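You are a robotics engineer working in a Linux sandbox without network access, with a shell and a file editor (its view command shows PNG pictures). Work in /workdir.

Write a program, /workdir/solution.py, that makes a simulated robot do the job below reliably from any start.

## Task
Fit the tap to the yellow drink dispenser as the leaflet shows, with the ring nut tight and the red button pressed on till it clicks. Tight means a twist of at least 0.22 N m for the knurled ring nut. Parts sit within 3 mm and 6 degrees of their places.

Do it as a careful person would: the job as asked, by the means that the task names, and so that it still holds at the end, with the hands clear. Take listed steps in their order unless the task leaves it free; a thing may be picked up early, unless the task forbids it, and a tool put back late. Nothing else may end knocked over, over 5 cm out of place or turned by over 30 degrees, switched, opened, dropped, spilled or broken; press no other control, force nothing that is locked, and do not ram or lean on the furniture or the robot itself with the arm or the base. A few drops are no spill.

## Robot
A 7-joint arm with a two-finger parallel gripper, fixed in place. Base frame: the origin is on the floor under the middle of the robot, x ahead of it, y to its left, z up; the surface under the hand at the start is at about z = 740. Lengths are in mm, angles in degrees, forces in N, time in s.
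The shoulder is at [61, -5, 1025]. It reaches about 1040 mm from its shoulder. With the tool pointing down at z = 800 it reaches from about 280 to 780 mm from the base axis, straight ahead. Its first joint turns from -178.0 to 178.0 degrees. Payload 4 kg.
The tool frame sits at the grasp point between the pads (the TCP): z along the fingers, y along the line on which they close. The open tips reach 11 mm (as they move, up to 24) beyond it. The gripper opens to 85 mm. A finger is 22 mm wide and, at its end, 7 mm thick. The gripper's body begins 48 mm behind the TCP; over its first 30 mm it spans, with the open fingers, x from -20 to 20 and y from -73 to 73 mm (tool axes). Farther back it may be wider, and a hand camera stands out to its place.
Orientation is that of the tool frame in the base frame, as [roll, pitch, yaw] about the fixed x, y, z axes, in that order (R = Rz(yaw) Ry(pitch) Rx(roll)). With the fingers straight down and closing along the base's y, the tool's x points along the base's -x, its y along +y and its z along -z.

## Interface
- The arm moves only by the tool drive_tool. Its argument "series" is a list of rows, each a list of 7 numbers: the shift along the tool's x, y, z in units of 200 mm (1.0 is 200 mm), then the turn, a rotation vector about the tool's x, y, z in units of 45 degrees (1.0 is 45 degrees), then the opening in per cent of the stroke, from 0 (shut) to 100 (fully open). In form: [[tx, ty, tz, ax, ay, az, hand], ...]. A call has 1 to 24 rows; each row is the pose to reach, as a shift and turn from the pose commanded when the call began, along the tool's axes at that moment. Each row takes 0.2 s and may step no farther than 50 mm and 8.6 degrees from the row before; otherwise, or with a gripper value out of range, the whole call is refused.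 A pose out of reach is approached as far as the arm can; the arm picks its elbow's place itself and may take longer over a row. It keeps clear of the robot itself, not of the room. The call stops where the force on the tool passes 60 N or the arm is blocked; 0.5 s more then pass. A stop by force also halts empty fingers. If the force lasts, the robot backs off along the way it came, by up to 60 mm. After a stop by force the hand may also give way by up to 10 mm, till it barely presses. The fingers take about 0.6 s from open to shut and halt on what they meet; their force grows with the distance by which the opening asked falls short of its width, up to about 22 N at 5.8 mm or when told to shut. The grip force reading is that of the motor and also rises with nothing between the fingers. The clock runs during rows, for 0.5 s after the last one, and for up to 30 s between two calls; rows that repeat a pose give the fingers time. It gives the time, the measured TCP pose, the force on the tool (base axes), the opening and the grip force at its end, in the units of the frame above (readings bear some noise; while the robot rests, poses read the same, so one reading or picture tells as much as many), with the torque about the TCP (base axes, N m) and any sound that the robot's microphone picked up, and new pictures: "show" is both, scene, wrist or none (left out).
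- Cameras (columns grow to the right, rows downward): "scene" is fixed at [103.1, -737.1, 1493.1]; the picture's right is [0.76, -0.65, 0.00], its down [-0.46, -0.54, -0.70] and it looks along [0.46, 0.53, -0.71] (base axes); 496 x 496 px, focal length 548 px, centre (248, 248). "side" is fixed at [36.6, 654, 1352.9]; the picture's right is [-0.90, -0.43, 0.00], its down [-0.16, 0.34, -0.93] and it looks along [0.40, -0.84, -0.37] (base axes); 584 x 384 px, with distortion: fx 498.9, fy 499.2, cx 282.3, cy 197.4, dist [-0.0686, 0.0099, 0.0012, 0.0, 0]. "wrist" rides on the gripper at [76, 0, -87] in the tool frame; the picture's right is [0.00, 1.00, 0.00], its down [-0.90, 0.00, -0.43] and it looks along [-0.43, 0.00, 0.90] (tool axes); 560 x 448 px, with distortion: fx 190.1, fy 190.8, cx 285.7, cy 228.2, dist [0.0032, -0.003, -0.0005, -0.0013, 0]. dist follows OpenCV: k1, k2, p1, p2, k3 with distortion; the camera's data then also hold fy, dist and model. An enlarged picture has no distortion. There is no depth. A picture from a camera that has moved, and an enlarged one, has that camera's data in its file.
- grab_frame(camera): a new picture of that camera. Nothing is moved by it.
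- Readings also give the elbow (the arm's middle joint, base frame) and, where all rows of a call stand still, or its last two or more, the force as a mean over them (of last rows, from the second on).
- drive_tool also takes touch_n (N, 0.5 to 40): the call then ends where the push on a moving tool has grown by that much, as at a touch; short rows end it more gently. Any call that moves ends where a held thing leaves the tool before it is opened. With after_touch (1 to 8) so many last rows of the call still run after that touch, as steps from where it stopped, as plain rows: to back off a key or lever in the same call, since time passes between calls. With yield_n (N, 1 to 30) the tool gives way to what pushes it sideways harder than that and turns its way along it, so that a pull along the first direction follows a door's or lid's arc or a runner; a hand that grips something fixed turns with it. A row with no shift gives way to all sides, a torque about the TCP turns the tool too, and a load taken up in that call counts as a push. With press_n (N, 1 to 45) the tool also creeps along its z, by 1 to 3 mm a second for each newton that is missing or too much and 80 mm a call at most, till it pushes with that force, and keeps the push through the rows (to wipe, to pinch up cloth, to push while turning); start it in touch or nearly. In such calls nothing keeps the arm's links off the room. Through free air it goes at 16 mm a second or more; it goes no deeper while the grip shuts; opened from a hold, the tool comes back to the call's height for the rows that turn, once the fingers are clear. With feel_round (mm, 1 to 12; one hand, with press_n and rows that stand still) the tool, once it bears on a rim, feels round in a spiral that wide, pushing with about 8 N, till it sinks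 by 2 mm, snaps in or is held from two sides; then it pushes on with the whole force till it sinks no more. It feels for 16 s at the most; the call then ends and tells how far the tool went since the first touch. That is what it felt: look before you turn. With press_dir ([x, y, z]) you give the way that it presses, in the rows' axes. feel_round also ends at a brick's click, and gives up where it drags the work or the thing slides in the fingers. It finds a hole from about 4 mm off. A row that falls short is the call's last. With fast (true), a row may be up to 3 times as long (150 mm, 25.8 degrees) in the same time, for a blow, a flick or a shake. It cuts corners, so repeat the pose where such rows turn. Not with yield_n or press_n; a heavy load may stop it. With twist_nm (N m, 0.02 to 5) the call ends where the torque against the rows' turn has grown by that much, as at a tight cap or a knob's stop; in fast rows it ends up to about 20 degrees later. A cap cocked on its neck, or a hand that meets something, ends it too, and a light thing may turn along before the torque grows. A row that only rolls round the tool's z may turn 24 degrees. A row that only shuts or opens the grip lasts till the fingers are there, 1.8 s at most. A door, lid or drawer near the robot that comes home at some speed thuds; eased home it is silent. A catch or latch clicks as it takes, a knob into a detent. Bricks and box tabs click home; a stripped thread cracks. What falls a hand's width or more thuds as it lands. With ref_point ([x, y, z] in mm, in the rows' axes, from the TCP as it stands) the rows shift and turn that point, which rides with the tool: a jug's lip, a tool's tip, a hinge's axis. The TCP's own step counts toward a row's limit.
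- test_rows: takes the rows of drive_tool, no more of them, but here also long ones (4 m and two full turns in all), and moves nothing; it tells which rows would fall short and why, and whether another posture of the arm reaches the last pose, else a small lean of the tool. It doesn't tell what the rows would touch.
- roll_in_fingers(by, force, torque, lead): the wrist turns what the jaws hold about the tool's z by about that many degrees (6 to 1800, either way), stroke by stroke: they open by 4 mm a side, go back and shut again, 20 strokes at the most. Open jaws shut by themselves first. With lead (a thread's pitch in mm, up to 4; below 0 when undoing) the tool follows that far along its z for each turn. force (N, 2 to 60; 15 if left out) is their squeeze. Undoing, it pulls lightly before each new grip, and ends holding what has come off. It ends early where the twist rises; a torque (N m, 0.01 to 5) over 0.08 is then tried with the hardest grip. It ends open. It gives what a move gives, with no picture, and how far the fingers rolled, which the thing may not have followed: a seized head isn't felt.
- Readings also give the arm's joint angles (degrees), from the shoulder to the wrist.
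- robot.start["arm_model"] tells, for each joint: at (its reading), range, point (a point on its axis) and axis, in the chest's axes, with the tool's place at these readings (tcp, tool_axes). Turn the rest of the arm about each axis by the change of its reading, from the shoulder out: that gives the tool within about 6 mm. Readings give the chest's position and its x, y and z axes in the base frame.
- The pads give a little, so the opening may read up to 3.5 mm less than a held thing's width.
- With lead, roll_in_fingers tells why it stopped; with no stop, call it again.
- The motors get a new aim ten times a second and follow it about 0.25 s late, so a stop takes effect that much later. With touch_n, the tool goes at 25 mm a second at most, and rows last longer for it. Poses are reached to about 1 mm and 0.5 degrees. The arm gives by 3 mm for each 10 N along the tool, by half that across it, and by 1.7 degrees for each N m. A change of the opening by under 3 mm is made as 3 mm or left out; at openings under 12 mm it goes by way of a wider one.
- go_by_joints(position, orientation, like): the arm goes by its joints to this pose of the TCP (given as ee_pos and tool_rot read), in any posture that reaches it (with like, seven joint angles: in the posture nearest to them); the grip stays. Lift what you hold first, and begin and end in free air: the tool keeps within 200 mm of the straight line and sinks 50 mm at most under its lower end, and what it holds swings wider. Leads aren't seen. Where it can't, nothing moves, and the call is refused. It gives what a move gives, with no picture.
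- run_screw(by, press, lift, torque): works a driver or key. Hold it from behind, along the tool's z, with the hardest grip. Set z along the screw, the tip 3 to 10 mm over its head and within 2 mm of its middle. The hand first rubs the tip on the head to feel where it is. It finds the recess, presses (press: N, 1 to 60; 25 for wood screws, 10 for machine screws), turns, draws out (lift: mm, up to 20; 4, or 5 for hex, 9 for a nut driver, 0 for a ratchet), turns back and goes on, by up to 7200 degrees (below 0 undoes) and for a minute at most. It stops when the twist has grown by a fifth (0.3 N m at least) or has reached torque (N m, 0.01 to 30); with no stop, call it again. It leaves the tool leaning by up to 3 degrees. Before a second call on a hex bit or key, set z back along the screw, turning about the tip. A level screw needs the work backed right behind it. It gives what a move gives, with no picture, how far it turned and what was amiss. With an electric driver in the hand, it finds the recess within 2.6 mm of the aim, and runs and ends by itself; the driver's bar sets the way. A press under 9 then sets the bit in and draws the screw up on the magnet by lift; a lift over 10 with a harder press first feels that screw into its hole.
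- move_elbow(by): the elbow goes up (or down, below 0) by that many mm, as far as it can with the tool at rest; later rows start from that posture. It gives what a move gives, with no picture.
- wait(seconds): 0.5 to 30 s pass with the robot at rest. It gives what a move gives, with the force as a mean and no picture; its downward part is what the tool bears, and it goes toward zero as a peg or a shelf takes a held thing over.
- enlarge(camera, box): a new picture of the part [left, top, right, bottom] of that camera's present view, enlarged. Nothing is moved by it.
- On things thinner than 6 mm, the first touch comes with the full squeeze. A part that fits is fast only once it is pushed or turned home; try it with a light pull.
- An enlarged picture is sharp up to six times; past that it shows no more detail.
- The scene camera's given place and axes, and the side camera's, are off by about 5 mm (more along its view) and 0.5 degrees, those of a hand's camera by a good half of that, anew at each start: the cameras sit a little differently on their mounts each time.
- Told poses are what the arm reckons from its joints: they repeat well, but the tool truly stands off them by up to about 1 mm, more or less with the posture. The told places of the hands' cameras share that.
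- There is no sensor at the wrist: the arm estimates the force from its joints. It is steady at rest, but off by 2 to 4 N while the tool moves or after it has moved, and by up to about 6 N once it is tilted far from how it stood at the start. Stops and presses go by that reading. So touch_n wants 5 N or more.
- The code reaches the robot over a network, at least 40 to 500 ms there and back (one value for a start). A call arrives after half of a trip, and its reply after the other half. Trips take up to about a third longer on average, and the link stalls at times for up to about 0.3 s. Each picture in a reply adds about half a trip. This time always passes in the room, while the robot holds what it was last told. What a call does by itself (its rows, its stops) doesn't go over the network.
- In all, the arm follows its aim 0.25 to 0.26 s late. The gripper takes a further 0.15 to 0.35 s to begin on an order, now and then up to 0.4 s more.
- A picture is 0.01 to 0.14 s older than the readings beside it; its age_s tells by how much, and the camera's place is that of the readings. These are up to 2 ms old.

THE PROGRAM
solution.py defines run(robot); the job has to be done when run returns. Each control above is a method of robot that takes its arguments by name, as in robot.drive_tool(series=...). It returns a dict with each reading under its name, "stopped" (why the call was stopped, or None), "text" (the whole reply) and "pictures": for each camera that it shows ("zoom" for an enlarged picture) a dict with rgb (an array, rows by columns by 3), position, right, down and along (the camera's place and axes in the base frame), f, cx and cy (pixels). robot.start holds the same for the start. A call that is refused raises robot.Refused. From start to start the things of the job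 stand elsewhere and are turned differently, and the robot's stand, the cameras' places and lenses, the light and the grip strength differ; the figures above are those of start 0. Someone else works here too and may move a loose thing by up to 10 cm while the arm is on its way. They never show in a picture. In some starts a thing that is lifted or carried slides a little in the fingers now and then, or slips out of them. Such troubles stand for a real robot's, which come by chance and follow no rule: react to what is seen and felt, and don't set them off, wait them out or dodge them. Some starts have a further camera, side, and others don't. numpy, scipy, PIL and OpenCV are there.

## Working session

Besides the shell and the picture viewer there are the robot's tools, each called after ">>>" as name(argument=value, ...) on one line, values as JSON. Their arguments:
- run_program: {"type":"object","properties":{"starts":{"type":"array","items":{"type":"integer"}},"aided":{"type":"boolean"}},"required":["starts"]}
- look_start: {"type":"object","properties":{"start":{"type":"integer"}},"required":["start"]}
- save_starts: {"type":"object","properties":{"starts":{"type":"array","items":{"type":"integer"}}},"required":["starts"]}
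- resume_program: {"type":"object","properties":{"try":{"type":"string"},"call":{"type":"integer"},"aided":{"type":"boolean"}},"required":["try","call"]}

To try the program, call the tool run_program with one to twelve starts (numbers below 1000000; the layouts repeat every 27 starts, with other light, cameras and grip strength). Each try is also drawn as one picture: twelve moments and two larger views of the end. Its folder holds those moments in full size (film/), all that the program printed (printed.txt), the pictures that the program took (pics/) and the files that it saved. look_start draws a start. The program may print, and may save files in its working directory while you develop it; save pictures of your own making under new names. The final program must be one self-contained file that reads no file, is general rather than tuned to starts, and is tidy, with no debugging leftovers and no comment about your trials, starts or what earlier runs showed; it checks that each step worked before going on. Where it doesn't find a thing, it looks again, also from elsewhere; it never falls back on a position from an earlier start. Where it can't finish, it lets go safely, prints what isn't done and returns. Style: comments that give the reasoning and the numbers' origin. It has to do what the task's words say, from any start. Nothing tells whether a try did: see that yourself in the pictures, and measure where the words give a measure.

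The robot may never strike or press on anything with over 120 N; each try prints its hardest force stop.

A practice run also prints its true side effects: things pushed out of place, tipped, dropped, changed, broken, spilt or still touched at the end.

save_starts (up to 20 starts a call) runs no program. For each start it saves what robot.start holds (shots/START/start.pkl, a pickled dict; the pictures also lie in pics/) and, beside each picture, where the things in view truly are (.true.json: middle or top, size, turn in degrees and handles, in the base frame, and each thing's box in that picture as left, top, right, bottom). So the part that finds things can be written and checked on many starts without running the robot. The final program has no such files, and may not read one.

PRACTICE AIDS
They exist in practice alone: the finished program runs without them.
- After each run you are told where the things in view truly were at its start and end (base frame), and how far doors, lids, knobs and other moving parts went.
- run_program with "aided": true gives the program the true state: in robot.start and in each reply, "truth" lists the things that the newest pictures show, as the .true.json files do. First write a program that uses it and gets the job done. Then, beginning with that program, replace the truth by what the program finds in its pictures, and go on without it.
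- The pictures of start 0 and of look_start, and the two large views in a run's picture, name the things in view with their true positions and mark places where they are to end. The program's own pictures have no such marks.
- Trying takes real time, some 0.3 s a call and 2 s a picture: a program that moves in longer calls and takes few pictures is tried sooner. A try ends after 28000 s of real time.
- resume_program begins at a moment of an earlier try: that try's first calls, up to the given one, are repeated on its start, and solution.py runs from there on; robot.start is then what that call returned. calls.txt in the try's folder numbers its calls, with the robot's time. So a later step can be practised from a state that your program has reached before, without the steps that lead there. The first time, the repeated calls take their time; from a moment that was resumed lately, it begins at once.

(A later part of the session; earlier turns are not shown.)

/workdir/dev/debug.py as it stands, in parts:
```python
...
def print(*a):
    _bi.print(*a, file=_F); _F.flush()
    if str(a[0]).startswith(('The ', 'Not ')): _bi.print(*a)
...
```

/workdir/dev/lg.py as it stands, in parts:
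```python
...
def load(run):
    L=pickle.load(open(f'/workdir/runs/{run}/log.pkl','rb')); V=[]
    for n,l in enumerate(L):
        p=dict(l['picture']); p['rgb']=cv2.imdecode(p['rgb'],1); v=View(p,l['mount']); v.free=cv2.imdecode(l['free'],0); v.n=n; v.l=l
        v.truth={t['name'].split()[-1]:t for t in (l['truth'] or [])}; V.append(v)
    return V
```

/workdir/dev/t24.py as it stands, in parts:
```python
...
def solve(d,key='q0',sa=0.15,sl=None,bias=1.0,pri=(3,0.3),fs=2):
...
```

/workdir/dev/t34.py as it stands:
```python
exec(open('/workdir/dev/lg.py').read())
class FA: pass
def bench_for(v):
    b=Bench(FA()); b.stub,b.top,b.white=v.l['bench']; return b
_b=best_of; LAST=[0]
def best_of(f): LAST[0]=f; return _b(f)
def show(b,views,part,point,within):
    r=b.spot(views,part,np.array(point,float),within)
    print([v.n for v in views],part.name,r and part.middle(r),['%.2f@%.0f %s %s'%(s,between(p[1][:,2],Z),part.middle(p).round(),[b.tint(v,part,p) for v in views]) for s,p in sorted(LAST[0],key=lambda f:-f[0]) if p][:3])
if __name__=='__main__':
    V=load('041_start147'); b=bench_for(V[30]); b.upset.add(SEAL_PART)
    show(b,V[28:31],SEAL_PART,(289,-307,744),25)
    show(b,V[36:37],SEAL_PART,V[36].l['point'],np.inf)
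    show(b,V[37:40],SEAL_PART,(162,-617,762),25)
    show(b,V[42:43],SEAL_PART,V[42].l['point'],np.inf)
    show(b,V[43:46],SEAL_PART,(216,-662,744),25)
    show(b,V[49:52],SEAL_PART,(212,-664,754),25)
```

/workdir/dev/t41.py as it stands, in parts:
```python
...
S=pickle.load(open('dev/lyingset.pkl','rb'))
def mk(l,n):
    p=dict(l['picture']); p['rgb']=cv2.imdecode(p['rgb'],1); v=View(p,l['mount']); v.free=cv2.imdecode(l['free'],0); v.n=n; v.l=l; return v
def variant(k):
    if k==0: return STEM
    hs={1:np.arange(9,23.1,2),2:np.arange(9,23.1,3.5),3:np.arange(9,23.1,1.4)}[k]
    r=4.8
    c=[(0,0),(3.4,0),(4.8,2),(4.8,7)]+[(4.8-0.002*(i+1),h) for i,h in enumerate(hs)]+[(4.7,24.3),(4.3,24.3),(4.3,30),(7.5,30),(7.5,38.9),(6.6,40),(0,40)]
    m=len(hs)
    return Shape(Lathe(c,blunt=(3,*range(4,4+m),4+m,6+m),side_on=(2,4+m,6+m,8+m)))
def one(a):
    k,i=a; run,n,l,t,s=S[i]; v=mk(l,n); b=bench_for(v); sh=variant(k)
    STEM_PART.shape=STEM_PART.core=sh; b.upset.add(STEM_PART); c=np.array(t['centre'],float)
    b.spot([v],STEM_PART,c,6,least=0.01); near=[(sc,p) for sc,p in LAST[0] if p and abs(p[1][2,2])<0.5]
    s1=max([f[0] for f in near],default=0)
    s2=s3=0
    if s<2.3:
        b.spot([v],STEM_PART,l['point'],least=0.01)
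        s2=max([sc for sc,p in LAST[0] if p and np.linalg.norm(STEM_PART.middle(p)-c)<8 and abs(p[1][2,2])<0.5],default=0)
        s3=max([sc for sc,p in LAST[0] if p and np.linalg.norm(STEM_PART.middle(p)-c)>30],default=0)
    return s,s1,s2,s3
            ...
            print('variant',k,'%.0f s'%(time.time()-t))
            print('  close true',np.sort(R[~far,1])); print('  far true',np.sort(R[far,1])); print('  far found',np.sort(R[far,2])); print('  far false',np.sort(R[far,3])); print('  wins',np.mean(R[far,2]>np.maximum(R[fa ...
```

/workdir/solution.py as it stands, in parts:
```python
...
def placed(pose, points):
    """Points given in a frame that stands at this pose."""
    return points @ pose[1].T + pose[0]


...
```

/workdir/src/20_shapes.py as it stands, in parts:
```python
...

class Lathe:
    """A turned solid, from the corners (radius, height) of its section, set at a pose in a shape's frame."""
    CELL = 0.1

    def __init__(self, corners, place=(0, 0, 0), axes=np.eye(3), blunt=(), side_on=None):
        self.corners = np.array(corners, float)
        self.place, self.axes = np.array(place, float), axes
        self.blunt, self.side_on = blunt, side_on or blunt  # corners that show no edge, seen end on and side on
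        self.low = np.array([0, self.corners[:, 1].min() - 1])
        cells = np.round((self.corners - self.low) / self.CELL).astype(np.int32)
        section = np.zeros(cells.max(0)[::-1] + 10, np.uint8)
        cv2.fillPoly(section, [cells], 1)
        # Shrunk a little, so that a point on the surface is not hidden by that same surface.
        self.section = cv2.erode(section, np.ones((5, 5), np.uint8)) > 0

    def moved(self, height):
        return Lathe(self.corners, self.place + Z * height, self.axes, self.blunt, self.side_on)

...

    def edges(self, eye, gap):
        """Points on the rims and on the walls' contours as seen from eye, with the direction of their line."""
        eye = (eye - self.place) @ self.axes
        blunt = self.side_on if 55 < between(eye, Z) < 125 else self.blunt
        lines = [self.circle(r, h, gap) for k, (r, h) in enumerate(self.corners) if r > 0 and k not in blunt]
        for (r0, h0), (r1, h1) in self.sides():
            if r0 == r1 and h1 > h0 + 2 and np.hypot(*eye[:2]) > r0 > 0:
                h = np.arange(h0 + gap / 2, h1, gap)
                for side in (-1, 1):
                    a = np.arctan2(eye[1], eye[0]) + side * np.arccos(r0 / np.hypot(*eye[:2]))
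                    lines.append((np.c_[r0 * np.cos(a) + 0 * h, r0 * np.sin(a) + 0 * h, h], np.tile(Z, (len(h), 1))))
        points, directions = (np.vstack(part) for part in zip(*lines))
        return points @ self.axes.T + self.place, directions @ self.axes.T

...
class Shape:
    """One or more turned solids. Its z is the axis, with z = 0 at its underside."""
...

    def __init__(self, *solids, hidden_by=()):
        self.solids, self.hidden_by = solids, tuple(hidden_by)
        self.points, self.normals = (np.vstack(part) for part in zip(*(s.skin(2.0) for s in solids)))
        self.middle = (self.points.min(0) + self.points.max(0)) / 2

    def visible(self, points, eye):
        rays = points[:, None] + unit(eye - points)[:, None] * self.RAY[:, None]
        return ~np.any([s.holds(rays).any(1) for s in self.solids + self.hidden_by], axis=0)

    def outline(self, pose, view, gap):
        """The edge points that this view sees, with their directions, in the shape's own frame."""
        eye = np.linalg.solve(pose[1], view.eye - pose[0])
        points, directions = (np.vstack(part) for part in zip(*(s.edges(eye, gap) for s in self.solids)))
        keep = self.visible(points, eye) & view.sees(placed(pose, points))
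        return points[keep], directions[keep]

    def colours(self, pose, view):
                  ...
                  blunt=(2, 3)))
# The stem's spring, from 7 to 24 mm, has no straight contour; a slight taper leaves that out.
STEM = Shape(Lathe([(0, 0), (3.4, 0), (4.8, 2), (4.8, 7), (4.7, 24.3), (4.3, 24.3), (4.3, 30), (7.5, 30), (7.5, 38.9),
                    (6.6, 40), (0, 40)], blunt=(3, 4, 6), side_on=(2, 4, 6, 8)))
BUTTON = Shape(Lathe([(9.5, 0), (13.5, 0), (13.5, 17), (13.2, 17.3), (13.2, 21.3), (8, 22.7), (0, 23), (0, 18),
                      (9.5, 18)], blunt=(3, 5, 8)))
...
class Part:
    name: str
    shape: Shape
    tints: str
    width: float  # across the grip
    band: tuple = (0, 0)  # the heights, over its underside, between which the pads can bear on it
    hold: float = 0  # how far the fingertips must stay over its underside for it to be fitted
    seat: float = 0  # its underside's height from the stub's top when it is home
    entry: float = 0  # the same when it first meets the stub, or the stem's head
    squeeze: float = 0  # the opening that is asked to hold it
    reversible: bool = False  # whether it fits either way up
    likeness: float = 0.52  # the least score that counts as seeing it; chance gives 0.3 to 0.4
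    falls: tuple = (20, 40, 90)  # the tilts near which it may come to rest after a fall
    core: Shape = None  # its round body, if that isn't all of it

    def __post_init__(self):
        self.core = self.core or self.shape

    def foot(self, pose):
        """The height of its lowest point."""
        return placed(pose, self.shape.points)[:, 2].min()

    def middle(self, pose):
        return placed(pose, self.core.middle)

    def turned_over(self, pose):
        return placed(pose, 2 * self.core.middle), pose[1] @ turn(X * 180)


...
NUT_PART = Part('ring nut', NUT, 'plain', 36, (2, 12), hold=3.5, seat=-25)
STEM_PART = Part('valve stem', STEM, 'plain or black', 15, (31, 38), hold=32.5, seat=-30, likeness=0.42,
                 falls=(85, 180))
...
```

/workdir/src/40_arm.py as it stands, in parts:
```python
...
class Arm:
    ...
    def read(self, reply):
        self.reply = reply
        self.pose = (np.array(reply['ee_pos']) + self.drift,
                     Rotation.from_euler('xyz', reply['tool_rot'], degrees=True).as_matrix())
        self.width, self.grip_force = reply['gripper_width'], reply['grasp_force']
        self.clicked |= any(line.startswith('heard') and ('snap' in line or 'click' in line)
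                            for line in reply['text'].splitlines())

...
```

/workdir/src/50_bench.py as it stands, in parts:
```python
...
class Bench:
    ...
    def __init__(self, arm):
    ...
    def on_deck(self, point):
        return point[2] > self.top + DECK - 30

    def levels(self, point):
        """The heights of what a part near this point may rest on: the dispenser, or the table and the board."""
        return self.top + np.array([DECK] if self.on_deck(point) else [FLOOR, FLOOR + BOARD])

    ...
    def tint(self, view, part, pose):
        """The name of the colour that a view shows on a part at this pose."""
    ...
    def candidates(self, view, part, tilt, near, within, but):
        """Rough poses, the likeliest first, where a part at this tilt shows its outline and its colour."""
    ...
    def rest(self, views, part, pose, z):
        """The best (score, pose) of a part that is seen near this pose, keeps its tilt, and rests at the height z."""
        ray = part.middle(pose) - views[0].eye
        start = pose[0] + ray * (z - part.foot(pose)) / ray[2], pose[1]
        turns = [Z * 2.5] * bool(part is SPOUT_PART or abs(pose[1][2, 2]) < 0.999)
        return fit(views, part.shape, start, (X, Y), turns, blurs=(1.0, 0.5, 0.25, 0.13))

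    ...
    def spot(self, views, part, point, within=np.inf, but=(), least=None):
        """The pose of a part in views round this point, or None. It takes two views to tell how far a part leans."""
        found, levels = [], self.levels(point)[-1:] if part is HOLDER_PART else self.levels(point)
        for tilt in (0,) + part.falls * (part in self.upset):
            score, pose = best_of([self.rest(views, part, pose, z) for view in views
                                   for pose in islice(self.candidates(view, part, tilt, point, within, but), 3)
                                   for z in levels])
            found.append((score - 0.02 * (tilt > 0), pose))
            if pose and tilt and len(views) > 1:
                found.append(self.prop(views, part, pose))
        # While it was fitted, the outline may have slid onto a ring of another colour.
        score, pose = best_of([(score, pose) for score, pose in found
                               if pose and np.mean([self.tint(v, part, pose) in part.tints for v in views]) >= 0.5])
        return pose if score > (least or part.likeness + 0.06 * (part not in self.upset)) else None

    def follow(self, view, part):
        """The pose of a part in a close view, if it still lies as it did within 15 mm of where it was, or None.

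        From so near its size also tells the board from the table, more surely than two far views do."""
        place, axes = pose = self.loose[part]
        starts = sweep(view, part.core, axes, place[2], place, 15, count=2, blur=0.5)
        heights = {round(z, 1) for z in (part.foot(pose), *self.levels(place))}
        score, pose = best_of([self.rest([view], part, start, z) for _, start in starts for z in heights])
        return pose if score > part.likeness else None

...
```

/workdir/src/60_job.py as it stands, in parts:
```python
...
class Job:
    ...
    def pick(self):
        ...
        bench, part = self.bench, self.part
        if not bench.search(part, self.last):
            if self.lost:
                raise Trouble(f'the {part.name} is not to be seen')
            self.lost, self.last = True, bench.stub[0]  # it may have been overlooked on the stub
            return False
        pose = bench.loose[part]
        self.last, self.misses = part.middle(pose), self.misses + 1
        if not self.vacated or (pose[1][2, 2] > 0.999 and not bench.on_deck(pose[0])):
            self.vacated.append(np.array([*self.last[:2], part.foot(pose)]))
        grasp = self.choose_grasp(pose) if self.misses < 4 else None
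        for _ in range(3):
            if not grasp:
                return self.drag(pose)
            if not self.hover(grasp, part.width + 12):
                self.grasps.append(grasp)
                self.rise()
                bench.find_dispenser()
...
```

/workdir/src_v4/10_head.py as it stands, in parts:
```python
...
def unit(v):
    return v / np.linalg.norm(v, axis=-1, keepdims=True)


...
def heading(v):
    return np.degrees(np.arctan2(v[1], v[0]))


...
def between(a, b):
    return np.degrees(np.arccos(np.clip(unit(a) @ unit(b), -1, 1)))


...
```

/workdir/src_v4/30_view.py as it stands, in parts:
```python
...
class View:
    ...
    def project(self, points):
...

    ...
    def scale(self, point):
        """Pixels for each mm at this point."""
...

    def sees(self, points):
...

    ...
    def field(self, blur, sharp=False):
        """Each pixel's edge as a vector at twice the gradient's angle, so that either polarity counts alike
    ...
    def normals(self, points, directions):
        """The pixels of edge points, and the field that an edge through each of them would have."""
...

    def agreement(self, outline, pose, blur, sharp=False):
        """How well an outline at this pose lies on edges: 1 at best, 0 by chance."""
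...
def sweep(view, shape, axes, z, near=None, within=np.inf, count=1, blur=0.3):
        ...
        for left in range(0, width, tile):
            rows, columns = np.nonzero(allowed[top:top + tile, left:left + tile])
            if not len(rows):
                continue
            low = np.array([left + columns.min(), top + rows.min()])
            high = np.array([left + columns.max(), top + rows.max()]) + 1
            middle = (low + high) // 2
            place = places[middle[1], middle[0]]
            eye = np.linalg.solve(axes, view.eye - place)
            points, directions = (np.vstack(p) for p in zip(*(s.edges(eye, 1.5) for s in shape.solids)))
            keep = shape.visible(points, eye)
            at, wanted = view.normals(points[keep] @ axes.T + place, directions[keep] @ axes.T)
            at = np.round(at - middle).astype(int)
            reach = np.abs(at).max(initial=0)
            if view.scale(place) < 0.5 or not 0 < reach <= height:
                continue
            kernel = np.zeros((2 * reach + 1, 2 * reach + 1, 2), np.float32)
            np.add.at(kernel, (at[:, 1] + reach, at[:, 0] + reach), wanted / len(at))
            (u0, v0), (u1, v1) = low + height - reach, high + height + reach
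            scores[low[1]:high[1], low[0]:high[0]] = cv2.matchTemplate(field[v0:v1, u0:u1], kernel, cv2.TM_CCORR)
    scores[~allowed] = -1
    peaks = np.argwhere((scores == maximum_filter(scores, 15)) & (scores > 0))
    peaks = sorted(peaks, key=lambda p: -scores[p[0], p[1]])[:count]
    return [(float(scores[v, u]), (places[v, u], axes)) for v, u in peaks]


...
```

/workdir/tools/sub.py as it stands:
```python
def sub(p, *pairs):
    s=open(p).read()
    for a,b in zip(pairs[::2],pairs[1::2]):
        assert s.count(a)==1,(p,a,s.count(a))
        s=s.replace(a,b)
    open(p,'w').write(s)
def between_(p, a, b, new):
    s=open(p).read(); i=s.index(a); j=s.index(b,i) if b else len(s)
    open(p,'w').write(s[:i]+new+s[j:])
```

```bash
cd /workdir && cat > dev/t42.py <<'EOF'
exec(open('/workdir/dev/t41.py').read().split("if __name__")[0])
def truepose(i):
    run,n,l,t,s=S[i]; v=mk(l,n); b=bench_for(v); b.upset.add(STEM_PART); c=np.array(t['centre'],float)
    b.spot([v],STEM_PART,c,6,least=0.01); near=[(sc,p) for sc,p in LAST[0] if p and abs(p[1][2,2])<0.5]
    return max(near,key=lambda f:f[0])[1] if near else None
if __name__=='__main__':
    with Pool(2) as P: T=P.map(truepose,range(len(S)))
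    pickle.dump(T,open('dev/lyingposes.pkl','wb'))
    # rectified mean pictures and mean fields, in the plane through the axis square to the line of sight
    out=[]
    for sel in (lambda s:s<2.3, lambda s:s>=2.3):
      for blur in (0.13,0.3,0.6):
        A=[];F=[]
        for (run,n,l,t,s),p in zip(S,T):
            if not p or not sel(s): continue
            v=mk(l,n); z=p[1][:,2]; side=unit(np.cross(z,p[0]-v.eye))
            g=np.array([[p[0]+z*h+side*y for h in np.arange(-6,46,.125)] for y in np.arange(-14,14,.125)])
            px=v.project(g); im=cv2.remap(v.rgb,px[...,0].astype(np.float32),px[...,1].astype(np.float32),cv2.INTER_CUBIC); A.append(im/np.median(im)*110)
            f=cv2.remap(v.field(max(.7,blur*s)),px[...,0].astype(np.float32),px[...,1].astype(np.float32),cv2.INTER_LINEAR)
            _,w=v.normals(p[0][None],z[None]); F.append(f@w[0])
        f=np.mean(F,0); col=np.dstack([np.clip(f,0,1),np.clip(-f,0,1),0*f])*255
        if blur==0.13: out.append(np.clip(np.mean(A,0),0,255))
        out.append(col)
    Image.fromarray(np.vstack([np.hstack(out[:4]),np.hstack(out[4:])]).astype(np.uint8)).save('pics/w4.png')
EOF
export OMP_NUM_THREADS=1 OPENBLAS_NUM_THREADS=1; python dev/t42.py
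```

```text
Traceback (most recent call last):
  File "/workdir/dev/t42.py", line 1, in <module>
    exec(open('/workdir/dev/t41.py').read().split("if __name__")[0])
    ~~~~^^^^^^^^^^^^^^^^^^^^^^^^^^^^^^^^^^^^^^^^^^^^^^^^^^^^^^^^^^^^
  File "<string>", line 2
    exec(open('/workdir/dev/t34.py').read().split("
                                                  ^
SyntaxError: unterminated string literal (detected at line 2)
```

View /workdir/pics/w4.png

```text
The path /workdir/pics/w4.png does not exist. Please provide a valid path.
```

```bash
cd /workdir && sed -i '1s/.*/exec(open("\/workdir\/dev\/t41.py").read().split("\\nif __name__")[0])/' dev/t42.py && export OMP_NUM_THREADS=1 OPENBLAS_NUM_THREADS=1; python dev/t42.py
```

```text
(no output)
```

View /workdir/pics/w4.png

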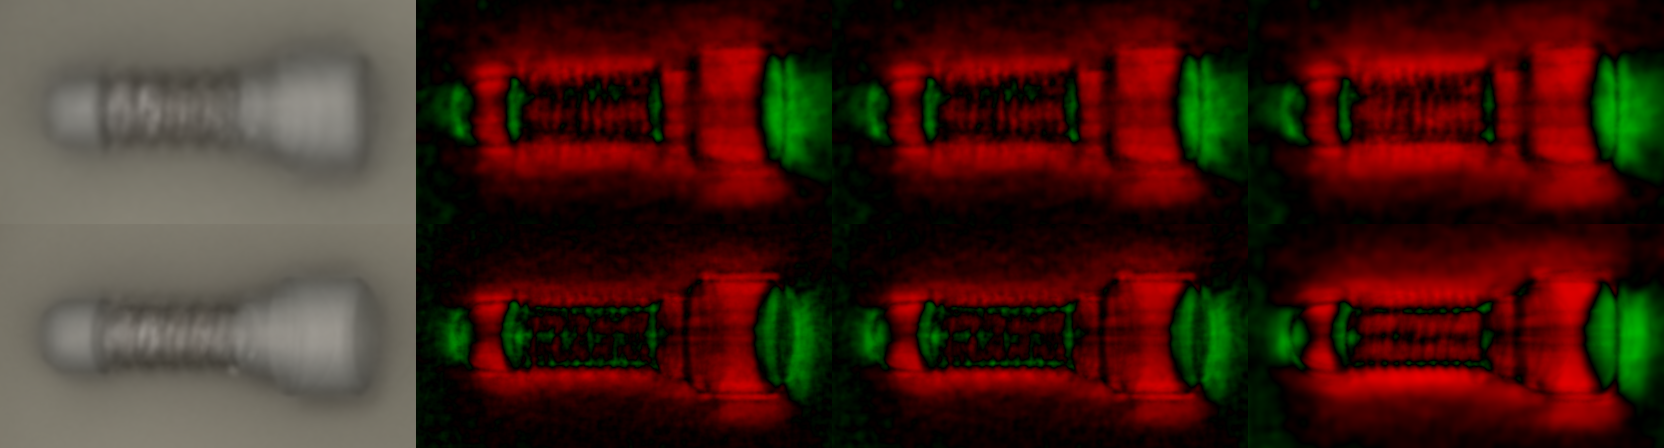

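```bash
cd /workdir && python - <<'EOF'
s=open('dev/t41.py').read()
a=s.index('    hs={'); b=s.index('def one')
s=s[:a]+'''    r={1:None,2:5.3,3:5.8,4:5.3}[k]
    if not r: return Shape(Lathe(STEM.solids[0].corners,blunt=(3,4,6),side_on=(2,4,6,7,8)))
    c=[(0,0),(3.4,0),(4.8,2),(4.8,7),(r,7.5),(r,24),(4.3,24.3),(4.3,30),(7.5,30),(7.5,38.9),(6.6,40),(0,40)]
    return Shape(Lathe(c,blunt=(3,4,5,7),side_on=(2,4,5,7,8,9) if k<4 else (2,4,5,7,8)))
'''+s[b:]
open('dev/t41.py','w').write(s)
EOF
export OMP_NUM_THREADS=1 OPENBLAS_NUM_THREADS=1; timeout 578 python dev/t41.py 1 2 4
```

```text
variant 1 151 s
  close true [0.37 0.39 0.39 0.43 0.44 0.44 0.44 0.46 0.46 0.47 0.47 0.47 0.47 0.48 0.49 0.49 0.49 0.49 0.49 0.5  0.5  0.52 0.52 0.53 0.54 0.54 0.55 0.55 0.55 0.56 0.58 0.58 0.6  0.6  0.61 0.63 0.63]
  far true [0.34 0.34 0.41 0.43 0.43 0.43 0.45 0.45 0.46 0.46 0.46 0.47 0.48 0.48 0.49 0.49 0.49 0.5  0.5  0.51 0.51 0.51 0.52 0.52 0.53 0.53 0.55 0.55 0.58 0.59]
  far found [0.   0.   0.   0.   0.   0.   0.   0.   0.   0.   0.34 0.41 0.41 0.43 0.43 0.45 0.46 0.46 0.48 0.49 0.49 0.5  0.5  0.51 0.51 0.52 0.52 0.53 0.55 0.56]
  far false [0.   0.   0.   0.   0.   0.   0.   0.   0.   0.19 0.26 0.3  0.32 0.33 0.34 0.34 0.34 0.35 0.35 0.36 0.36 0.37 0.37 0.38 0.39 0.4  0.4  0.43 0.44 0.45]
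  wins 0.5666666666666667
variant 2 139 s
  close true [0.32 0.36 0.37 0.43 0.44 0.44 0.48 0.48 0.48 0.48 0.48 0.49 0.49 0.49 0.5  0.5  0.51 0.51 0.51 0.52 0.52 0.53 0.53 0.54 0.54 0.55 0.55 0.55 0.56 0.56 0.57 0.57 0.57 0.58 0.59 0.59 0.59]
  far true [0.38 0.39 0.43 0.46 0.46 0.47 0.47 0.48 0.48 0.5  0.5  0.5  0.51 0.51 0.51 0.52 0.52 0.52 0.52 0.53 0.53 0.53 0.53 0.54 0.55 0.56 0.57 0.57 0.58 0.58]
  far found [0.   0.   0.   0.   0.   0.   0.   0.   0.   0.   0.   0.38 0.43 0.46 0.47 0.47 0.47 0.51 0.52 0.52 0.52 0.53 0.53 0.53 0.54 0.55 0.56 0.57 0.58 0.58]
  far false [0.   0.   0.   0.   0.   0.   0.   0.25 0.27 0.27 0.28 0.29 0.31 0.32 0.32 0.33 0.33 0.33 0.33 0.33 0.35 0.35 0.36 0.37 0.38 0.38 0.4  0.41 0.42 0.43]
  wins 0.6
variant 4 127 s
  close true [0.33 0.35 0.37 0.41 0.41 0.45 0.46 0.46 0.46 0.47 0.47 0.47 0.48 0.48 0.48 0.48 0.48 0.49 0.49 0.49 0.5  0.5  0.5  0.5  0.5  0.51 0.51 0.52 0.52 0.53 0.54 0.54 0.54 0.54 0.54 0.55 0.58]
  far true [0.36 0.39 0.44 0.44 0.45 0.47 0.47 0.47 0.47 0.48 0.48 0.49 0.49 0.49 0.5  0.5  0.51 0.51 0.51 0.51 0.51 0.51 0.52 0.53 0.53 0.54 0.54 0.54 0.54 0.54]
  far found [0.   0.   0.   0.   0.   0.   0.   0.   0.   0.   0.   0.   0.   0.   0.   0.   0.   0.   0.   0.44 0.44 0.47 0.48 0.49 0.49 0.51 0.51 0.51 0.54 0.54]
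  far false [0.   0.   0.   0.   0.   0.   0.   0.25 0.27 0.27 0.28 0.29 0.31 0.32 0.32 0.32 0.33 0.33 0.33 0.33 0.33 0.35 0.36 0.37 0.38 0.38 0.4  0.41 0.42 0.43]
  wins 0.36666666666666664
```

```bash
cd /workdir && python - <<'EOF'
exec(open('tools/sub.py').read())
sub('src/30_view.py','''            np.add.at(kernel, (at[:, 1] + reach, at[:, 0] + reach), wanted / len(at))
''','''            # Without its mean, the outline of a long part doesn't match every straight edge.
            np.add.at(kernel, (at[:, 1] + reach, at[:, 0] + reach), (wanted - wanted.mean(0)) / len(at))
''')
s=open('dev/t41.py').read()
s=s.replace("print('  wins'","print('  missed',[(S[i][0][-3:],S[i][1],round(R[i,1],2)) for i in range(len(S)) if far[i] and R[i,2]<0.42]); print('  wins'")
open('dev/t41.py','w').write(s)
EOF
export OMP_NUM_THREADS=1 OPENBLAS_NUM_THREADS=1; timeout 578 python dev/t41.py 2 3 0
```

```text
variant 2 165 s
  close true [0.32 0.36 0.37 0.43 0.44 0.44 0.48 0.48 0.48 0.48 0.48 0.49 0.49 0.49 0.5  0.5  0.51 0.51 0.51 0.52 0.52 0.53 0.53 0.54 0.54 0.55 0.55 0.55 0.56 0.56 0.57 0.57 0.57 0.58 0.59 0.59 0.6 ]
  far true [0.38 0.39 0.43 0.46 0.46 0.47 0.47 0.48 0.48 0.5  0.5  0.5  0.51 0.51 0.51 0.52 0.52 0.52 0.52 0.53 0.53 0.53 0.53 0.54 0.55 0.56 0.57 0.57 0.58 0.58]
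  far found [0.   0.   0.   0.   0.   0.   0.   0.   0.   0.   0.38 0.43 0.46 0.47 0.47 0.47 0.51 0.52 0.52 0.52 0.53 0.53 0.53 0.53 0.54 0.55 0.56 0.57 0.58 0.58]
  far false [0.   0.   0.   0.   0.   0.   0.   0.   0.   0.19 0.26 0.29 0.31 0.31 0.32 0.32 0.33 0.33 0.33 0.33 0.35 0.35 0.36 0.36 0.37 0.38 0.4  0.41 0.42 0.43]
  missed [('139', 171, np.float64(0.52)), ('139', 172, np.float64(0.39)), ('146', 116, np.float64(0.46)), ('146', 125, np.float64(0.5)), ('146', 126, np.float64(0.38)), ('148', 126, np.float64(0.5)), ('148', 132, np.float64(0.5)), ('148', 155, np.float64(0.51)), ('148', 200, np.float64(0.57)), ('148', 205, np.float64(0.51)), ('148', 228, np.float64(0.48))]
  wins 0.6333333333333333
variant 3 157 s
  close true [0.34 0.35 0.37 0.39 0.43 0.44 0.45 0.45 0.46 0.46 0.46 0.46 0.47 0.47 0.49 0.49 0.49 0.5  0.5  0.5  0.52 0.52 0.52 0.52 0.53 0.53 0.53 0.53 0.53 0.54 0.55 0.55 0.56 0.56 0.57 0.58 0.6 ]
  far true [0.37 0.39 0.43 0.46 0.47 0.47 0.49 0.49 0.5  0.5  0.51 0.51 0.51 0.51 0.52 0.52 0.52 0.52 0.52 0.53 0.54 0.54 0.54 0.54 0.55 0.55 0.56 0.56 0.56 0.57]
  far found [0.   0.   0.   0.   0.   0.   0.   0.36 0.43 0.44 0.46 0.47 0.49 0.51 0.51 0.51 0.52 0.52 0.52 0.52 0.53 0.54 0.54 0.54 0.54 0.55 0.56 0.56 0.56 0.57]
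  far false [0.   0.   0.   0.   0.   0.   0.   0.   0.19 0.27 0.27 0.3  0.31 0.31 0.33 0.33 0.34 0.34 0.34 0.36 0.37 0.37 0.38 0.39 0.39 0.41 0.42 0.42 0.44 0.45]
  missed [('139', 172, np.float64(0.39)), ('146', 116, np.float64(0.47)), ('146', 125, np.float64(0.5)), ('146', 126, np.float64(0.37)), ('148', 126, np.float64(0.51)), ('148', 155, np.float64(0.51)), ('148', 200, np.float64(0.55)), ('148', 205, np.float64(0.5))]
  wins 0.7333333333333333
variant 0 150 s
  close true [0.37 0.39 0.39 0.41 0.43 0.43 0.44 0.44 0.44 0.44 0.44 0.45 0.45 0.46 0.46 0.48 0.48 0.49 0.49 0.49 0.49 0.49 0.53 0.53 0.53 0.54 0.54 0.55 0.56 0.56 0.56 0.56 0.57 0.58 0.6  0.62 0.63]
  far true [0.   0.31 0.37 0.37 0.39 0.4  0.4  0.42 0.42 0.43 0.43 0.43 0.43 0.43 0.44 0.45 0.45 0.45 0.46 0.46 0.46 0.47 0.49 0.5  0.5  0.5  0.51 0.52 0.57 0.65]
  far found [0.   0.   0.   0.   0.   0.   0.37 0.39 0.4  0.42 0.42 0.42 0.43 0.43 0.43 0.44 0.45 0.45 0.45 0.45 0.45 0.46 0.46 0.47 0.49 0.5  0.5  0.5  0.5  0.65]
  far false [0.   0.   0.   0.   0.   0.   0.   0.   0.   0.   0.   0.25 0.26 0.3  0.32 0.33 0.35 0.35 0.36 0.36 0.36 0.37 0.37 0.38 0.39 0.39 0.4  0.43 0.44 0.45]
  missed [('139', 143, np.float64(0.4)), ('139', 172, np.float64(0.0)), ('146', 121, np.float64(0.52)), ('146', 125, np.float64(0.51)), ('146', 126, np.float64(0.31)), ('146', 170, np.float64(0.42)), ('146', 219, np.float64(0.37)), ('146', 258, np.float64(0.39)), ('148', 155, np.float64(0.43)), ('148', 205, np.float64(0.37)), ('148', 228, np.float64(0.4))]
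  wins 0.6
```

```bash
cd /workdir && cat > dev/t43.py <<'EOF'
exec(open("/workdir/dev/t41.py").read().split("\nif __name__")[0])
T=pickle.load(open('dev/lyingposes.pkl','rb'))
sh=variant(2); STEM_PART.shape=STEM_PART.core=sh
for i,(run,n,l,t,s) in enumerate(S):
    if (run[-3:],n) not in [('139',171),('146',116),('146',125),('148',126),('148',132),('148',155),('148',200),('148',205),('148',228)]: continue
    v=mk(l,n); b=bench_for(v); b.upset.add(STEM_PART); c=np.array(t['centre'],float); p=T[i]
    blur=max(.7,.6*v.scale(l['point']))
    print(run,n,'s %.2f'%s,'true yaw %.0f'%heading(p[1][:,2]),'coarse %.2f'%v.agreement(sh.outline(p,v,1.5),p,blur),b.tint(v,STEM_PART,p))
    for q in islice(b.candidates(v,STEM_PART,85,l['point'],np.inf,()),7):
        print('     ',(STEM_PART.middle(q)-c).round(),'yaw %.0f'%heading(q[1][:,2]),'%.2f'%v.agreement(sh.outline(q,v,1.5),q,blur), '-> %.2f'%max(b.rest([v],STEM_PART,q,z)[0] for z in b.levels(c)))
EOF
python dev/t43.py
```

```text
043_start139 171 s 1.53 true yaw -29 coarse 0.53 plain
      [2. 0. 4.] yaw -24 0.46 -> 0.54
      [6. 0. 4.] yaw 156 0.38 -> 0.36
      [  78. -119.    4.] yaw -156 0.38 -> 0.41
      [4. 1. 4.] yaw -36 0.36 -> 0.54
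      [  93. -117.    4.] yaw 108 0.36 -> 0.34
      [ 6. -1.  4.] yaw 144 0.34 -> 0.35
      [  34. -173.    4.] yaw 36 0.32 -> 0.35
043_start146 116 s 2.25 true yaw 93 coarse 0.59 plain
      [87. 49.  4.] yaw 24 0.39 -> 0.33
      [270. 266.   4.] yaw -144 0.37 -> 0.35
      [267. 269.   4.] yaw -132 0.34 -> 0.34
      [238. 195.   4.] yaw 84 0.33 -> 0.29
      [-263.  241.    4.] yaw -60 0.32 -> 0.25
      [-312.  303.    4.] yaw -60 0.32 -> 0.34
      [-61. 115.   4.] yaw -48 0.32 -> 0.34
043_start146 125 s 1.51 true yaw -119 coarse 0.56 plain
      [-1. -3.  4.] yaw -120 0.46 -> 0.52
      [-3. -6.  4.] yaw 72 0.38 -> 0.37
      [-3. -2.  4.] yaw -108 0.37 -> 0.52
      [-249. -123.    4.] yaw 0 0.36 -> 0.35
      [-235.   36.    4.] yaw 96 0.35 -> 0.38
      [-1. -7.  4.] yaw 60 0.35 -> 0.30
      [22. 35.  4.] yaw 12 0.33 -> 0.31
043_start148 126 s 1.65 true yaw 141 coarse 0.41 plain
      [0. 5. 5.] yaw 144 0.39 -> 0.52
      [-0.  5.  5.] yaw 132 0.36 -> 0.52
      [-69. 141.   5.] yaw -84 0.33 -> 0.39
      [-112.   78.    5.] yaw -132 0.31 -> 0.33
      [-143.   47.    5.] yaw -132 0.31 -> 0.31
      [-117.   72.    5.] yaw -132 0.31 -> 0.35
      [-0.  3.  5.] yaw -36 0.29 -> 0.29
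043_start148 132 s 1.49 true yaw 142 coarse 0.48 plain
      [3. 3. 5.] yaw 144 0.50 -> 0.52
      [4. 5. 5.] yaw 132 0.41 -> 0.52
      [141.  13.   5.] yaw -156 0.33 -> 0.24
      [-18.   1.   5.] yaw 48 0.32 -> 0.31
      [12. -3.  5.] yaw 144 0.32 -> 0.37
      [4. 4. 5.] yaw -48 0.31 -> 0.36
      [139.  12.   5.] yaw 24 0.30 -> 0.20
043_start148 155 s 1.64 true yaw 139 coarse 0.53 plain
      [-2.  5.  5.] yaw 144 0.44 -> 0.53
      [-2.  3.  5.] yaw 132 0.32 -> 0.53
      [-54.  99.   5.] yaw 48 0.28 -> 0.26
      [-135.   96.    5.] yaw -132 0.26 -> 0.25
      [-96. 124.   5.] yaw 0 0.26 -> 0.30
      [-100.  123.    5.] yaw 0 0.26 -> 0.28
      [-135.   95.    5.] yaw 36 0.26 -> 0.24
043_start148 200 s 1.67 true yaw 115 coarse 0.52 plain
      [-4. -0.  5.] yaw 120 0.51 -> 0.57
      [-3. -0.  5.] yaw 108 0.50 -> 0.59
      [-144.   71.    5.] yaw 84 0.36 -> 0.44
      [-111.   13.    5.] yaw 48 0.34 -> 0.32
      [ 17. 160.   5.] yaw -48 0.34 -> 0.36
      [  3. -15.   5.] yaw -72 0.32 -> 0.34
      [-13. 111.   5.] yaw 48 0.32 -> 0.32
043_start148 205 s 1.65 true yaw 106 coarse 0.48 plain
      [-5.  0.  5.] yaw 108 0.47 -> 0.52
      [ 15. 145.   5.] yaw -48 0.35 -> 0.31
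      [ 26. 157.   5.] yaw -48 0.35 -> 0.37
      [-141.   61.    5.] yaw -12 0.32 -> 0.37
      [-111.   29.    5.] yaw 144 0.31 -> 0.29
      [-115.   25.    5.] yaw 144 0.31 -> 0.12
      [-3. -0.  5.] yaw 96 0.31 -> 0.53
043_start148 228 s 1.65 true yaw 102 coarse 0.52 plain
      [ -8. -81.   5.] yaw 108 0.35 -> 0.37
      [-80.  47.   5.] yaw 144 0.31 -> 0.33
      [-112.   63.    5.] yaw 84 0.31 -> 0.32
      [-3.  0.  5.] yaw 108 0.31 -> 0.45
      [-124.   64.    5.] yaw 96 0.30 -> 0.35
      [-0.  1.  5.] yaw 96 0.29 -> 0.50
      [-80.  47.   5.] yaw -48 0.29 -> 0.25
```

```bash
cd /workdir && cat > dev/t44.py <<'EOF'
exec(open("/workdir/dev/t41.py").read().split("\nif __name__")[0])
T=pickle.load(open('dev/lyingposes.pkl','rb'))
V2=variant(2)
for i,(run,n,l,t,s) in enumerate(S):
    if s<2.3 or not T[i]: continue
    v=mk(l,n); b=bench_for(v); p=T[i]; out=[]
    for sh in (STEM,V2):
        STEM_PART.shape=STEM_PART.core=sh
        sc,q=b.rest([v],STEM_PART,p,STEM_PART.foot(p)); o=sh.outline(q,v,1.0)
        out+=[sc,v.agreement(o,q,max(.7,.25*s)),v.agreement(o,q,max(.7,.5*s))]
    print(run,n,'s %.1f'%s,'view angle %.0f'%between(v.eye-p[0],p[1][:,2]),np.array(out))
EOF
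python dev/t44.py
```

```text
035_start112 148 s 2.8 view angle 105 [0.55 0.55 0.49 0.59 0.59 0.6 ]
035_start112 149 s 3.0 view angle 99 [0.55 0.55 0.49 0.58 0.58 0.59]
035_start112 150 s 3.2 view angle 85 [0.58 0.58 0.53 0.6  0.6  0.56]
035_start112 156 s 2.8 view angle 69 [0.5  0.5  0.45 0.5  0.5  0.53]
035_start112 157 s 2.8 view angle 63 [0.58 0.58 0.53 0.59 0.59 0.63]
035_start112 158 s 2.8 view angle 70 [0.51 0.51 0.47 0.55 0.55 0.55]
043_start139 139 s 2.9 view angle 65 [0.6  0.6  0.59 0.59 0.59 0.65]
043_start139 140 s 2.9 view angle 71 [0.49 0.49 0.49 0.56 0.56 0.6 ]
043_start139 141 s 2.8 view angle 83 [0.47 0.47 0.45 0.52 0.52 0.51]
043_start139 155 s 2.9 view angle 69 [0.56 0.56 0.55 0.51 0.51 0.59]
043_start139 156 s 2.9 view angle 70 [0.51 0.51 0.49 0.52 0.52 0.57]
043_start139 157 s 2.8 view angle 77 [0.46 0.46 0.47 0.49 0.49 0.53]
043_start139 165 s 3.0 view angle 70 [0.45 0.45 0.5  0.5  0.5  0.59]
043_start139 166 s 2.9 view angle 67 [0.48 0.48 0.48 0.5  0.5  0.55]
043_start139 167 s 2.8 view angle 71 [0.43 0.43 0.45 0.53 0.53 0.55]
043_start139 198 s 5.6 view angle 51 [0.41 0.46 0.39 0.39 0.46 0.44]
043_start146 113 s 2.9 view angle 95 [0.46 0.46 0.45 0.45 0.45 0.47]
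043_start146 114 s 2.8 view angle 103 [0.58 0.58 0.56 0.55 0.55 0.6 ]
043_start146 115 s 2.8 view angle 99 [0.47 0.47 0.47 0.46 0.46 0.53]
043_start146 117 s 5.8 view angle 116 [0.57 0.63 0.65 0.34 0.42 0.5 ]
043_start146 122 s 2.8 view angle 61 [0.46 0.46 0.54 0.46 0.46 0.58]
043_start146 123 s 2.8 view angle 66 [0.51 0.51 0.51 0.51 0.51 0.54]
043_start146 124 s 2.8 view angle 80 [0.38 0.38 0.4  0.37 0.37 0.44]
043_start146 171 s 3.0 view angle 87 [0.46 0.46 0.46 0.51 0.52 0.55]
043_start146 172 s 2.9 view angle 80 [0.51 0.51 0.5  0.56 0.56 0.58]
043_start146 173 s 2.8 view angle 69 [0.56 0.56 0.56 0.62 0.62 0.65]
043_start146 255 s 3.0 view angle 91 [0.48 0.48 0.43 0.53 0.52 0.55]
043_start146 256 s 2.8 view angle 85 [0.47 0.47 0.43 0.5  0.5  0.52]
043_start146 257 s 2.8 view angle 71 [0.53 0.53 0.5  0.56 0.56 0.61]
043_start148 122 s 2.9 view angle 68 [0.62 0.62 0.62 0.57 0.57 0.66]
043_start148 123 s 2.8 view angle 71 [0.56 0.56 0.52 0.54 0.54 0.57]
043_start148 127 s 3.0 view angle 69 [0.65 0.64 0.62 0.61 0.62 0.67]
043_start148 128 s 2.9 view angle 72 [0.55 0.55 0.53 0.53 0.53 0.57]
043_start148 196 s 3.0 view angle 69 [0.64 0.64 0.64 0.61 0.61 0.69]
043_start148 201 s 3.0 view angle 74 [0.59 0.58 0.53 0.57 0.58 0.6 ]
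043_start148 202 s 2.8 view angle 81 [0.48 0.48 0.44 0.58 0.58 0.6 ]
043_start148 203 s 2.8 view angle 94 [0.51 0.51 0.46 0.51 0.51 0.55]
```

```bash
cd /workdir && python - <<'EOF'
s=open('dev/t41.py').read()
s=s.replace("STEM_PART.middle(p)-c)<8 ","STEM_PART.middle(p)-c)<16 ")
s=s.replace("b.spot([v],STEM_PART,c,6,least=0.01); near=[(sc,p) for sc,p in LAST[0] if p and abs(p[1][2,2])<0.5]","near=[]")
open('dev/t45.py','w').write(s)
EOF
export OMP_NUM_THREADS=1 OPENBLAS_NUM_THREADS=1; timeout 578 python dev/t45.py 0 2 4 | grep -v "true"
```

```text
variant 0 65 s
  far found [0.   0.27 0.34 0.37 0.37 0.39 0.4  0.42 0.42 0.42 0.43 0.43 0.43 0.44 0.45 0.45 0.45 0.45 0.45 0.46 0.46 0.47 0.49 0.5  0.5  0.5  0.5  0.51 0.52 0.65]
  far false [0.   0.   0.   0.   0.   0.   0.   0.   0.   0.   0.   0.25 0.26 0.3  0.32 0.33 0.35 0.35 0.36 0.36 0.36 0.37 0.37 0.38 0.39 0.39 0.4  0.43 0.44 0.45]
  missed [('139', 143, np.float64(0.0)), ('139', 172, np.float64(0.0)), ('146', 126, np.float64(0.0)), ('146', 170, np.float64(0.0)), ('146', 219, np.float64(0.0)), ('146', 258, np.float64(0.0)), ('148', 155, np.float64(0.0)), ('148', 205, np.float64(0.0)), ('148', 228, np.float64(0.0))]
  wins 0.6666666666666666
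variant 2 65 s
  far found [0.   0.   0.   0.38 0.43 0.46 0.47 0.47 0.47 0.5  0.5  0.5  0.5  0.51 0.51 0.52 0.52 0.52 0.52 0.53 0.53 0.53 0.53 0.54 0.55 0.56 0.57 0.57 0.58 0.58]
  far false [0.   0.   0.   0.   0.   0.   0.   0.   0.   0.19 0.26 0.29 0.31 0.31 0.32 0.32 0.33 0.33 0.33 0.33 0.35 0.35 0.36 0.36 0.37 0.38 0.4  0.41 0.42 0.43]
  missed [('139', 172, np.float64(0.0)), ('146', 116, np.float64(0.0)), ('146', 126, np.float64(0.0)), ('148', 228, np.float64(0.0))]
  wins 0.8666666666666667
variant 4 67 s
  far found [0.   0.   0.   0.44 0.44 0.44 0.45 0.47 0.47 0.48 0.48 0.49 0.49 0.49 0.5  0.5  0.51 0.51 0.51 0.51 0.51 0.51 0.52 0.53 0.53 0.54 0.54 0.54 0.54 0.54]
  far false [0.   0.   0.   0.   0.   0.   0.   0.   0.19 0.26 0.29 0.31 0.31 0.32 0.32 0.32 0.33 0.33 0.33 0.33 0.35 0.36 0.36 0.36 0.37 0.38 0.4  0.41 0.42 0.43]
  missed [('139', 172, np.float64(0.0)), ('146', 116, np.float64(0.0)), ('146', 126, np.float64(0.0))]
  wins 0.9
```

```bash
cd /workdir && python - <<'EOF'
exec(open('tools/sub.py').read())
sub('src/20_shapes.py','''    def __init__(self, *solids, hidden_by=()):
        self.solids, self.hidden_by = solids, tuple(hidden_by)
''','''    def __init__(self, *solids, hidden_by=(), afar=None):
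        self.solids, self.hidden_by = solids, tuple(hidden_by)
        self.afar = afar  # a solid whose edges it shows instead when it is seen side on and from afar
''','''    def outline(self, pose, view, gap):
        """The edge points that this view sees, with their directions, in the shape's own frame."""
        eye = np.linalg.solve(pose[1], view.eye - pose[0])
        points, directions = (np.vstack(part) for part in zip(*(s.edges(eye, gap) for s in self.solids)))
        keep = self.visible(points, eye) & view.sees(placed(pose, points))
        return points[keep], directions[keep]
''','''    def edges(self, eye, gap):
        """The edge points that it doesn't hide from eye itself, with their directions; all in its own frame."""
        solids = [self.afar] if self.afar and np.linalg.norm(eye) > 300 and side_on(eye) else self.solids
        points, directions = (np.vstack(part) for part in zip(*(s.edges(eye, gap) for s in solids)))
        keep = self.visible(points, eye)
        return points[keep], directions[keep]

    def outline(self, pose, view, gap):
        """Those of its edge points that this view sees when it is at this pose."""
        points, directions = self.edges(np.linalg.solve(pose[1], view.eye - pose[0]), gap)
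        keep = view.sees(placed(pose, points))
        return points[keep], directions[keep]
''','''class Lathe:
''','''def side_on(eye):
    return 55 < between(eye, Z) < 125


class Lathe:
''','''axes=np.eye(3), blunt=(), side_on=None):''','''axes=np.eye(3), blunt=(), blunt_side=None):''',
'''        self.blunt, self.side_on = blunt, side_on or blunt  # corners that show no edge, seen end on and side on
''','''        self.blunt, self.blunt_side = blunt, blunt_side or blunt  # corners that show no edge, end on and side on
''','''self.axes, self.blunt, self.side_on)''','''self.axes, self.blunt, self.blunt_side)''',
'''        blunt = self.side_on if 55 < between(eye, Z) < 125 else self.blunt
''','''        blunt = self.blunt_side if side_on(eye) else self.blunt
''','''# The stem's spring, from 7 to 24 mm, has no straight contour; a slight taper leaves that out.
STEM = Shape(Lathe([(0, 0), (3.4, 0), (4.8, 2), (4.8, 7), (4.7, 24.3), (4.3, 24.3), (4.3, 30), (7.5, 30), (7.5, 38.9),
                    (6.6, 40), (0, 40)], blunt=(3, 4, 6), side_on=(2, 4, 6, 8)))
''','''# From near, the stem's spring has no straight contour; a slight taper leaves that out. From afar its coils blur
# into one, while the underside of the head fades.
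STEM_FOOT = [(0, 0), (3.4, 0), (4.8, 2), (4.8, 7)]
STEM_HEAD = [(4.3, 24.3), (4.3, 30), (7.5, 30), (7.5, 38.9), (6.6, 40), (0, 40)]
STEM = Shape(Lathe([*STEM_FOOT, (4.7, 24.3), *STEM_HEAD], blunt=(3, 4, 6), blunt_side=(2, 4, 6, 8)),
             afar=Lathe([*STEM_FOOT, (5.3, 7.5), (5.3, 24), *STEM_HEAD], blunt=(2, 4, 5, 7, 8, 9)))
''','''    likeness: float = 0.52  # the least score that counts as seeing it; chance gives 0.3 to 0.4
''','''    likeness: tuple = (0.58, 0.52)  # the least score that counts as seeing it, standing and fallen; chance gives 0.35
''','''seat=-30, likeness=0.42,''','''seat=-30, likeness=(0.48, 0.38),''')
sub('src/30_view.py','''            eye = np.linalg.solve(axes, view.eye - place)
            points, directions = (np.vstack(p) for p in zip(*(s.edges(eye, 1.5) for s in shape.solids)))
            keep = shape.visible(points, eye)
            at, wanted = view.normals(points[keep] @ axes.T + place, directions[keep] @ axes.T)
''','''            points, directions = shape.edges(np.linalg.solve(axes, view.eye - place), 1.5)
            at, wanted = view.normals(points @ axes.T + place, directions @ axes.T)
''')
sub('src/50_bench.py','''(least or part.likeness + 0.06 * (part not in self.upset))''','''(least or part.likeness[part in self.upset])''',
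'''        return pose if score > part.likeness else None''','''        return pose if score > min(part.likeness) else None''',
'''islice(self.candidates(view, part, tilt, point, within, but), 3)''','''islice(self.candidates(view, part, tilt, point, within, but), 4)''')
sub('src/60_job.py','''        if not self.vacated or (pose[1][2, 2] > 0.999 and not bench.on_deck(pose[0])):
''','''        if not self.vacated or part not in bench.upset:
''')
EOF
sh tools/build.sh; awk 'length>120' solution.py; export OMP_NUM_THREADS=1 OPENBLAS_NUM_THREADS=1; python dev/t41.py 0
```

```text
1577 solution.py
variant 0 133 s
  close true [0.34 0.39 0.44 0.45 0.48 0.48 0.48 0.48 0.48 0.49 0.49 0.49 0.5  0.5  0.5  0.5  0.51 0.52 0.52 0.53 0.53 0.53 0.54 0.54 0.55 0.55 0.55 0.56 0.56 0.57 0.57 0.57 0.58 0.58 0.59 0.6  0.6 ]
  far true [0.37 0.4  0.43 0.46 0.47 0.47 0.47 0.48 0.49 0.5  0.51 0.51 0.51 0.52 0.52 0.52 0.53 0.53 0.53 0.53 0.53 0.53 0.54 0.54 0.56 0.57 0.57 0.58 0.58 0.65]
  far found [0.   0.   0.   0.   0.   0.   0.   0.   0.   0.37 0.43 0.46 0.47 0.47 0.47 0.52 0.52 0.52 0.53 0.53 0.53 0.53 0.53 0.54 0.54 0.56 0.57 0.58 0.58 0.65]
  far false [0.   0.   0.   0.   0.   0.   0.   0.   0.   0.   0.   0.   0.26 0.32 0.33 0.35 0.35 0.35 0.36 0.36 0.36 0.37 0.37 0.38 0.39 0.39 0.4  0.43 0.44 0.45]
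  missed [('139', 171, np.float64(0.53)), ('139', 172, np.float64(0.4)), ('146', 125, np.float64(0.51)), ('146', 126, np.float64(0.37)), ('148', 126, np.float64(0.5)), ('148', 132, np.float64(0.49)), ('148', 155, np.float64(0.51)), ('148', 200, np.float64(0.57)), ('148', 205, np.float64(0.51)), ('148', 228, np.float64(0.48))]
  wins 0.6666666666666666
```

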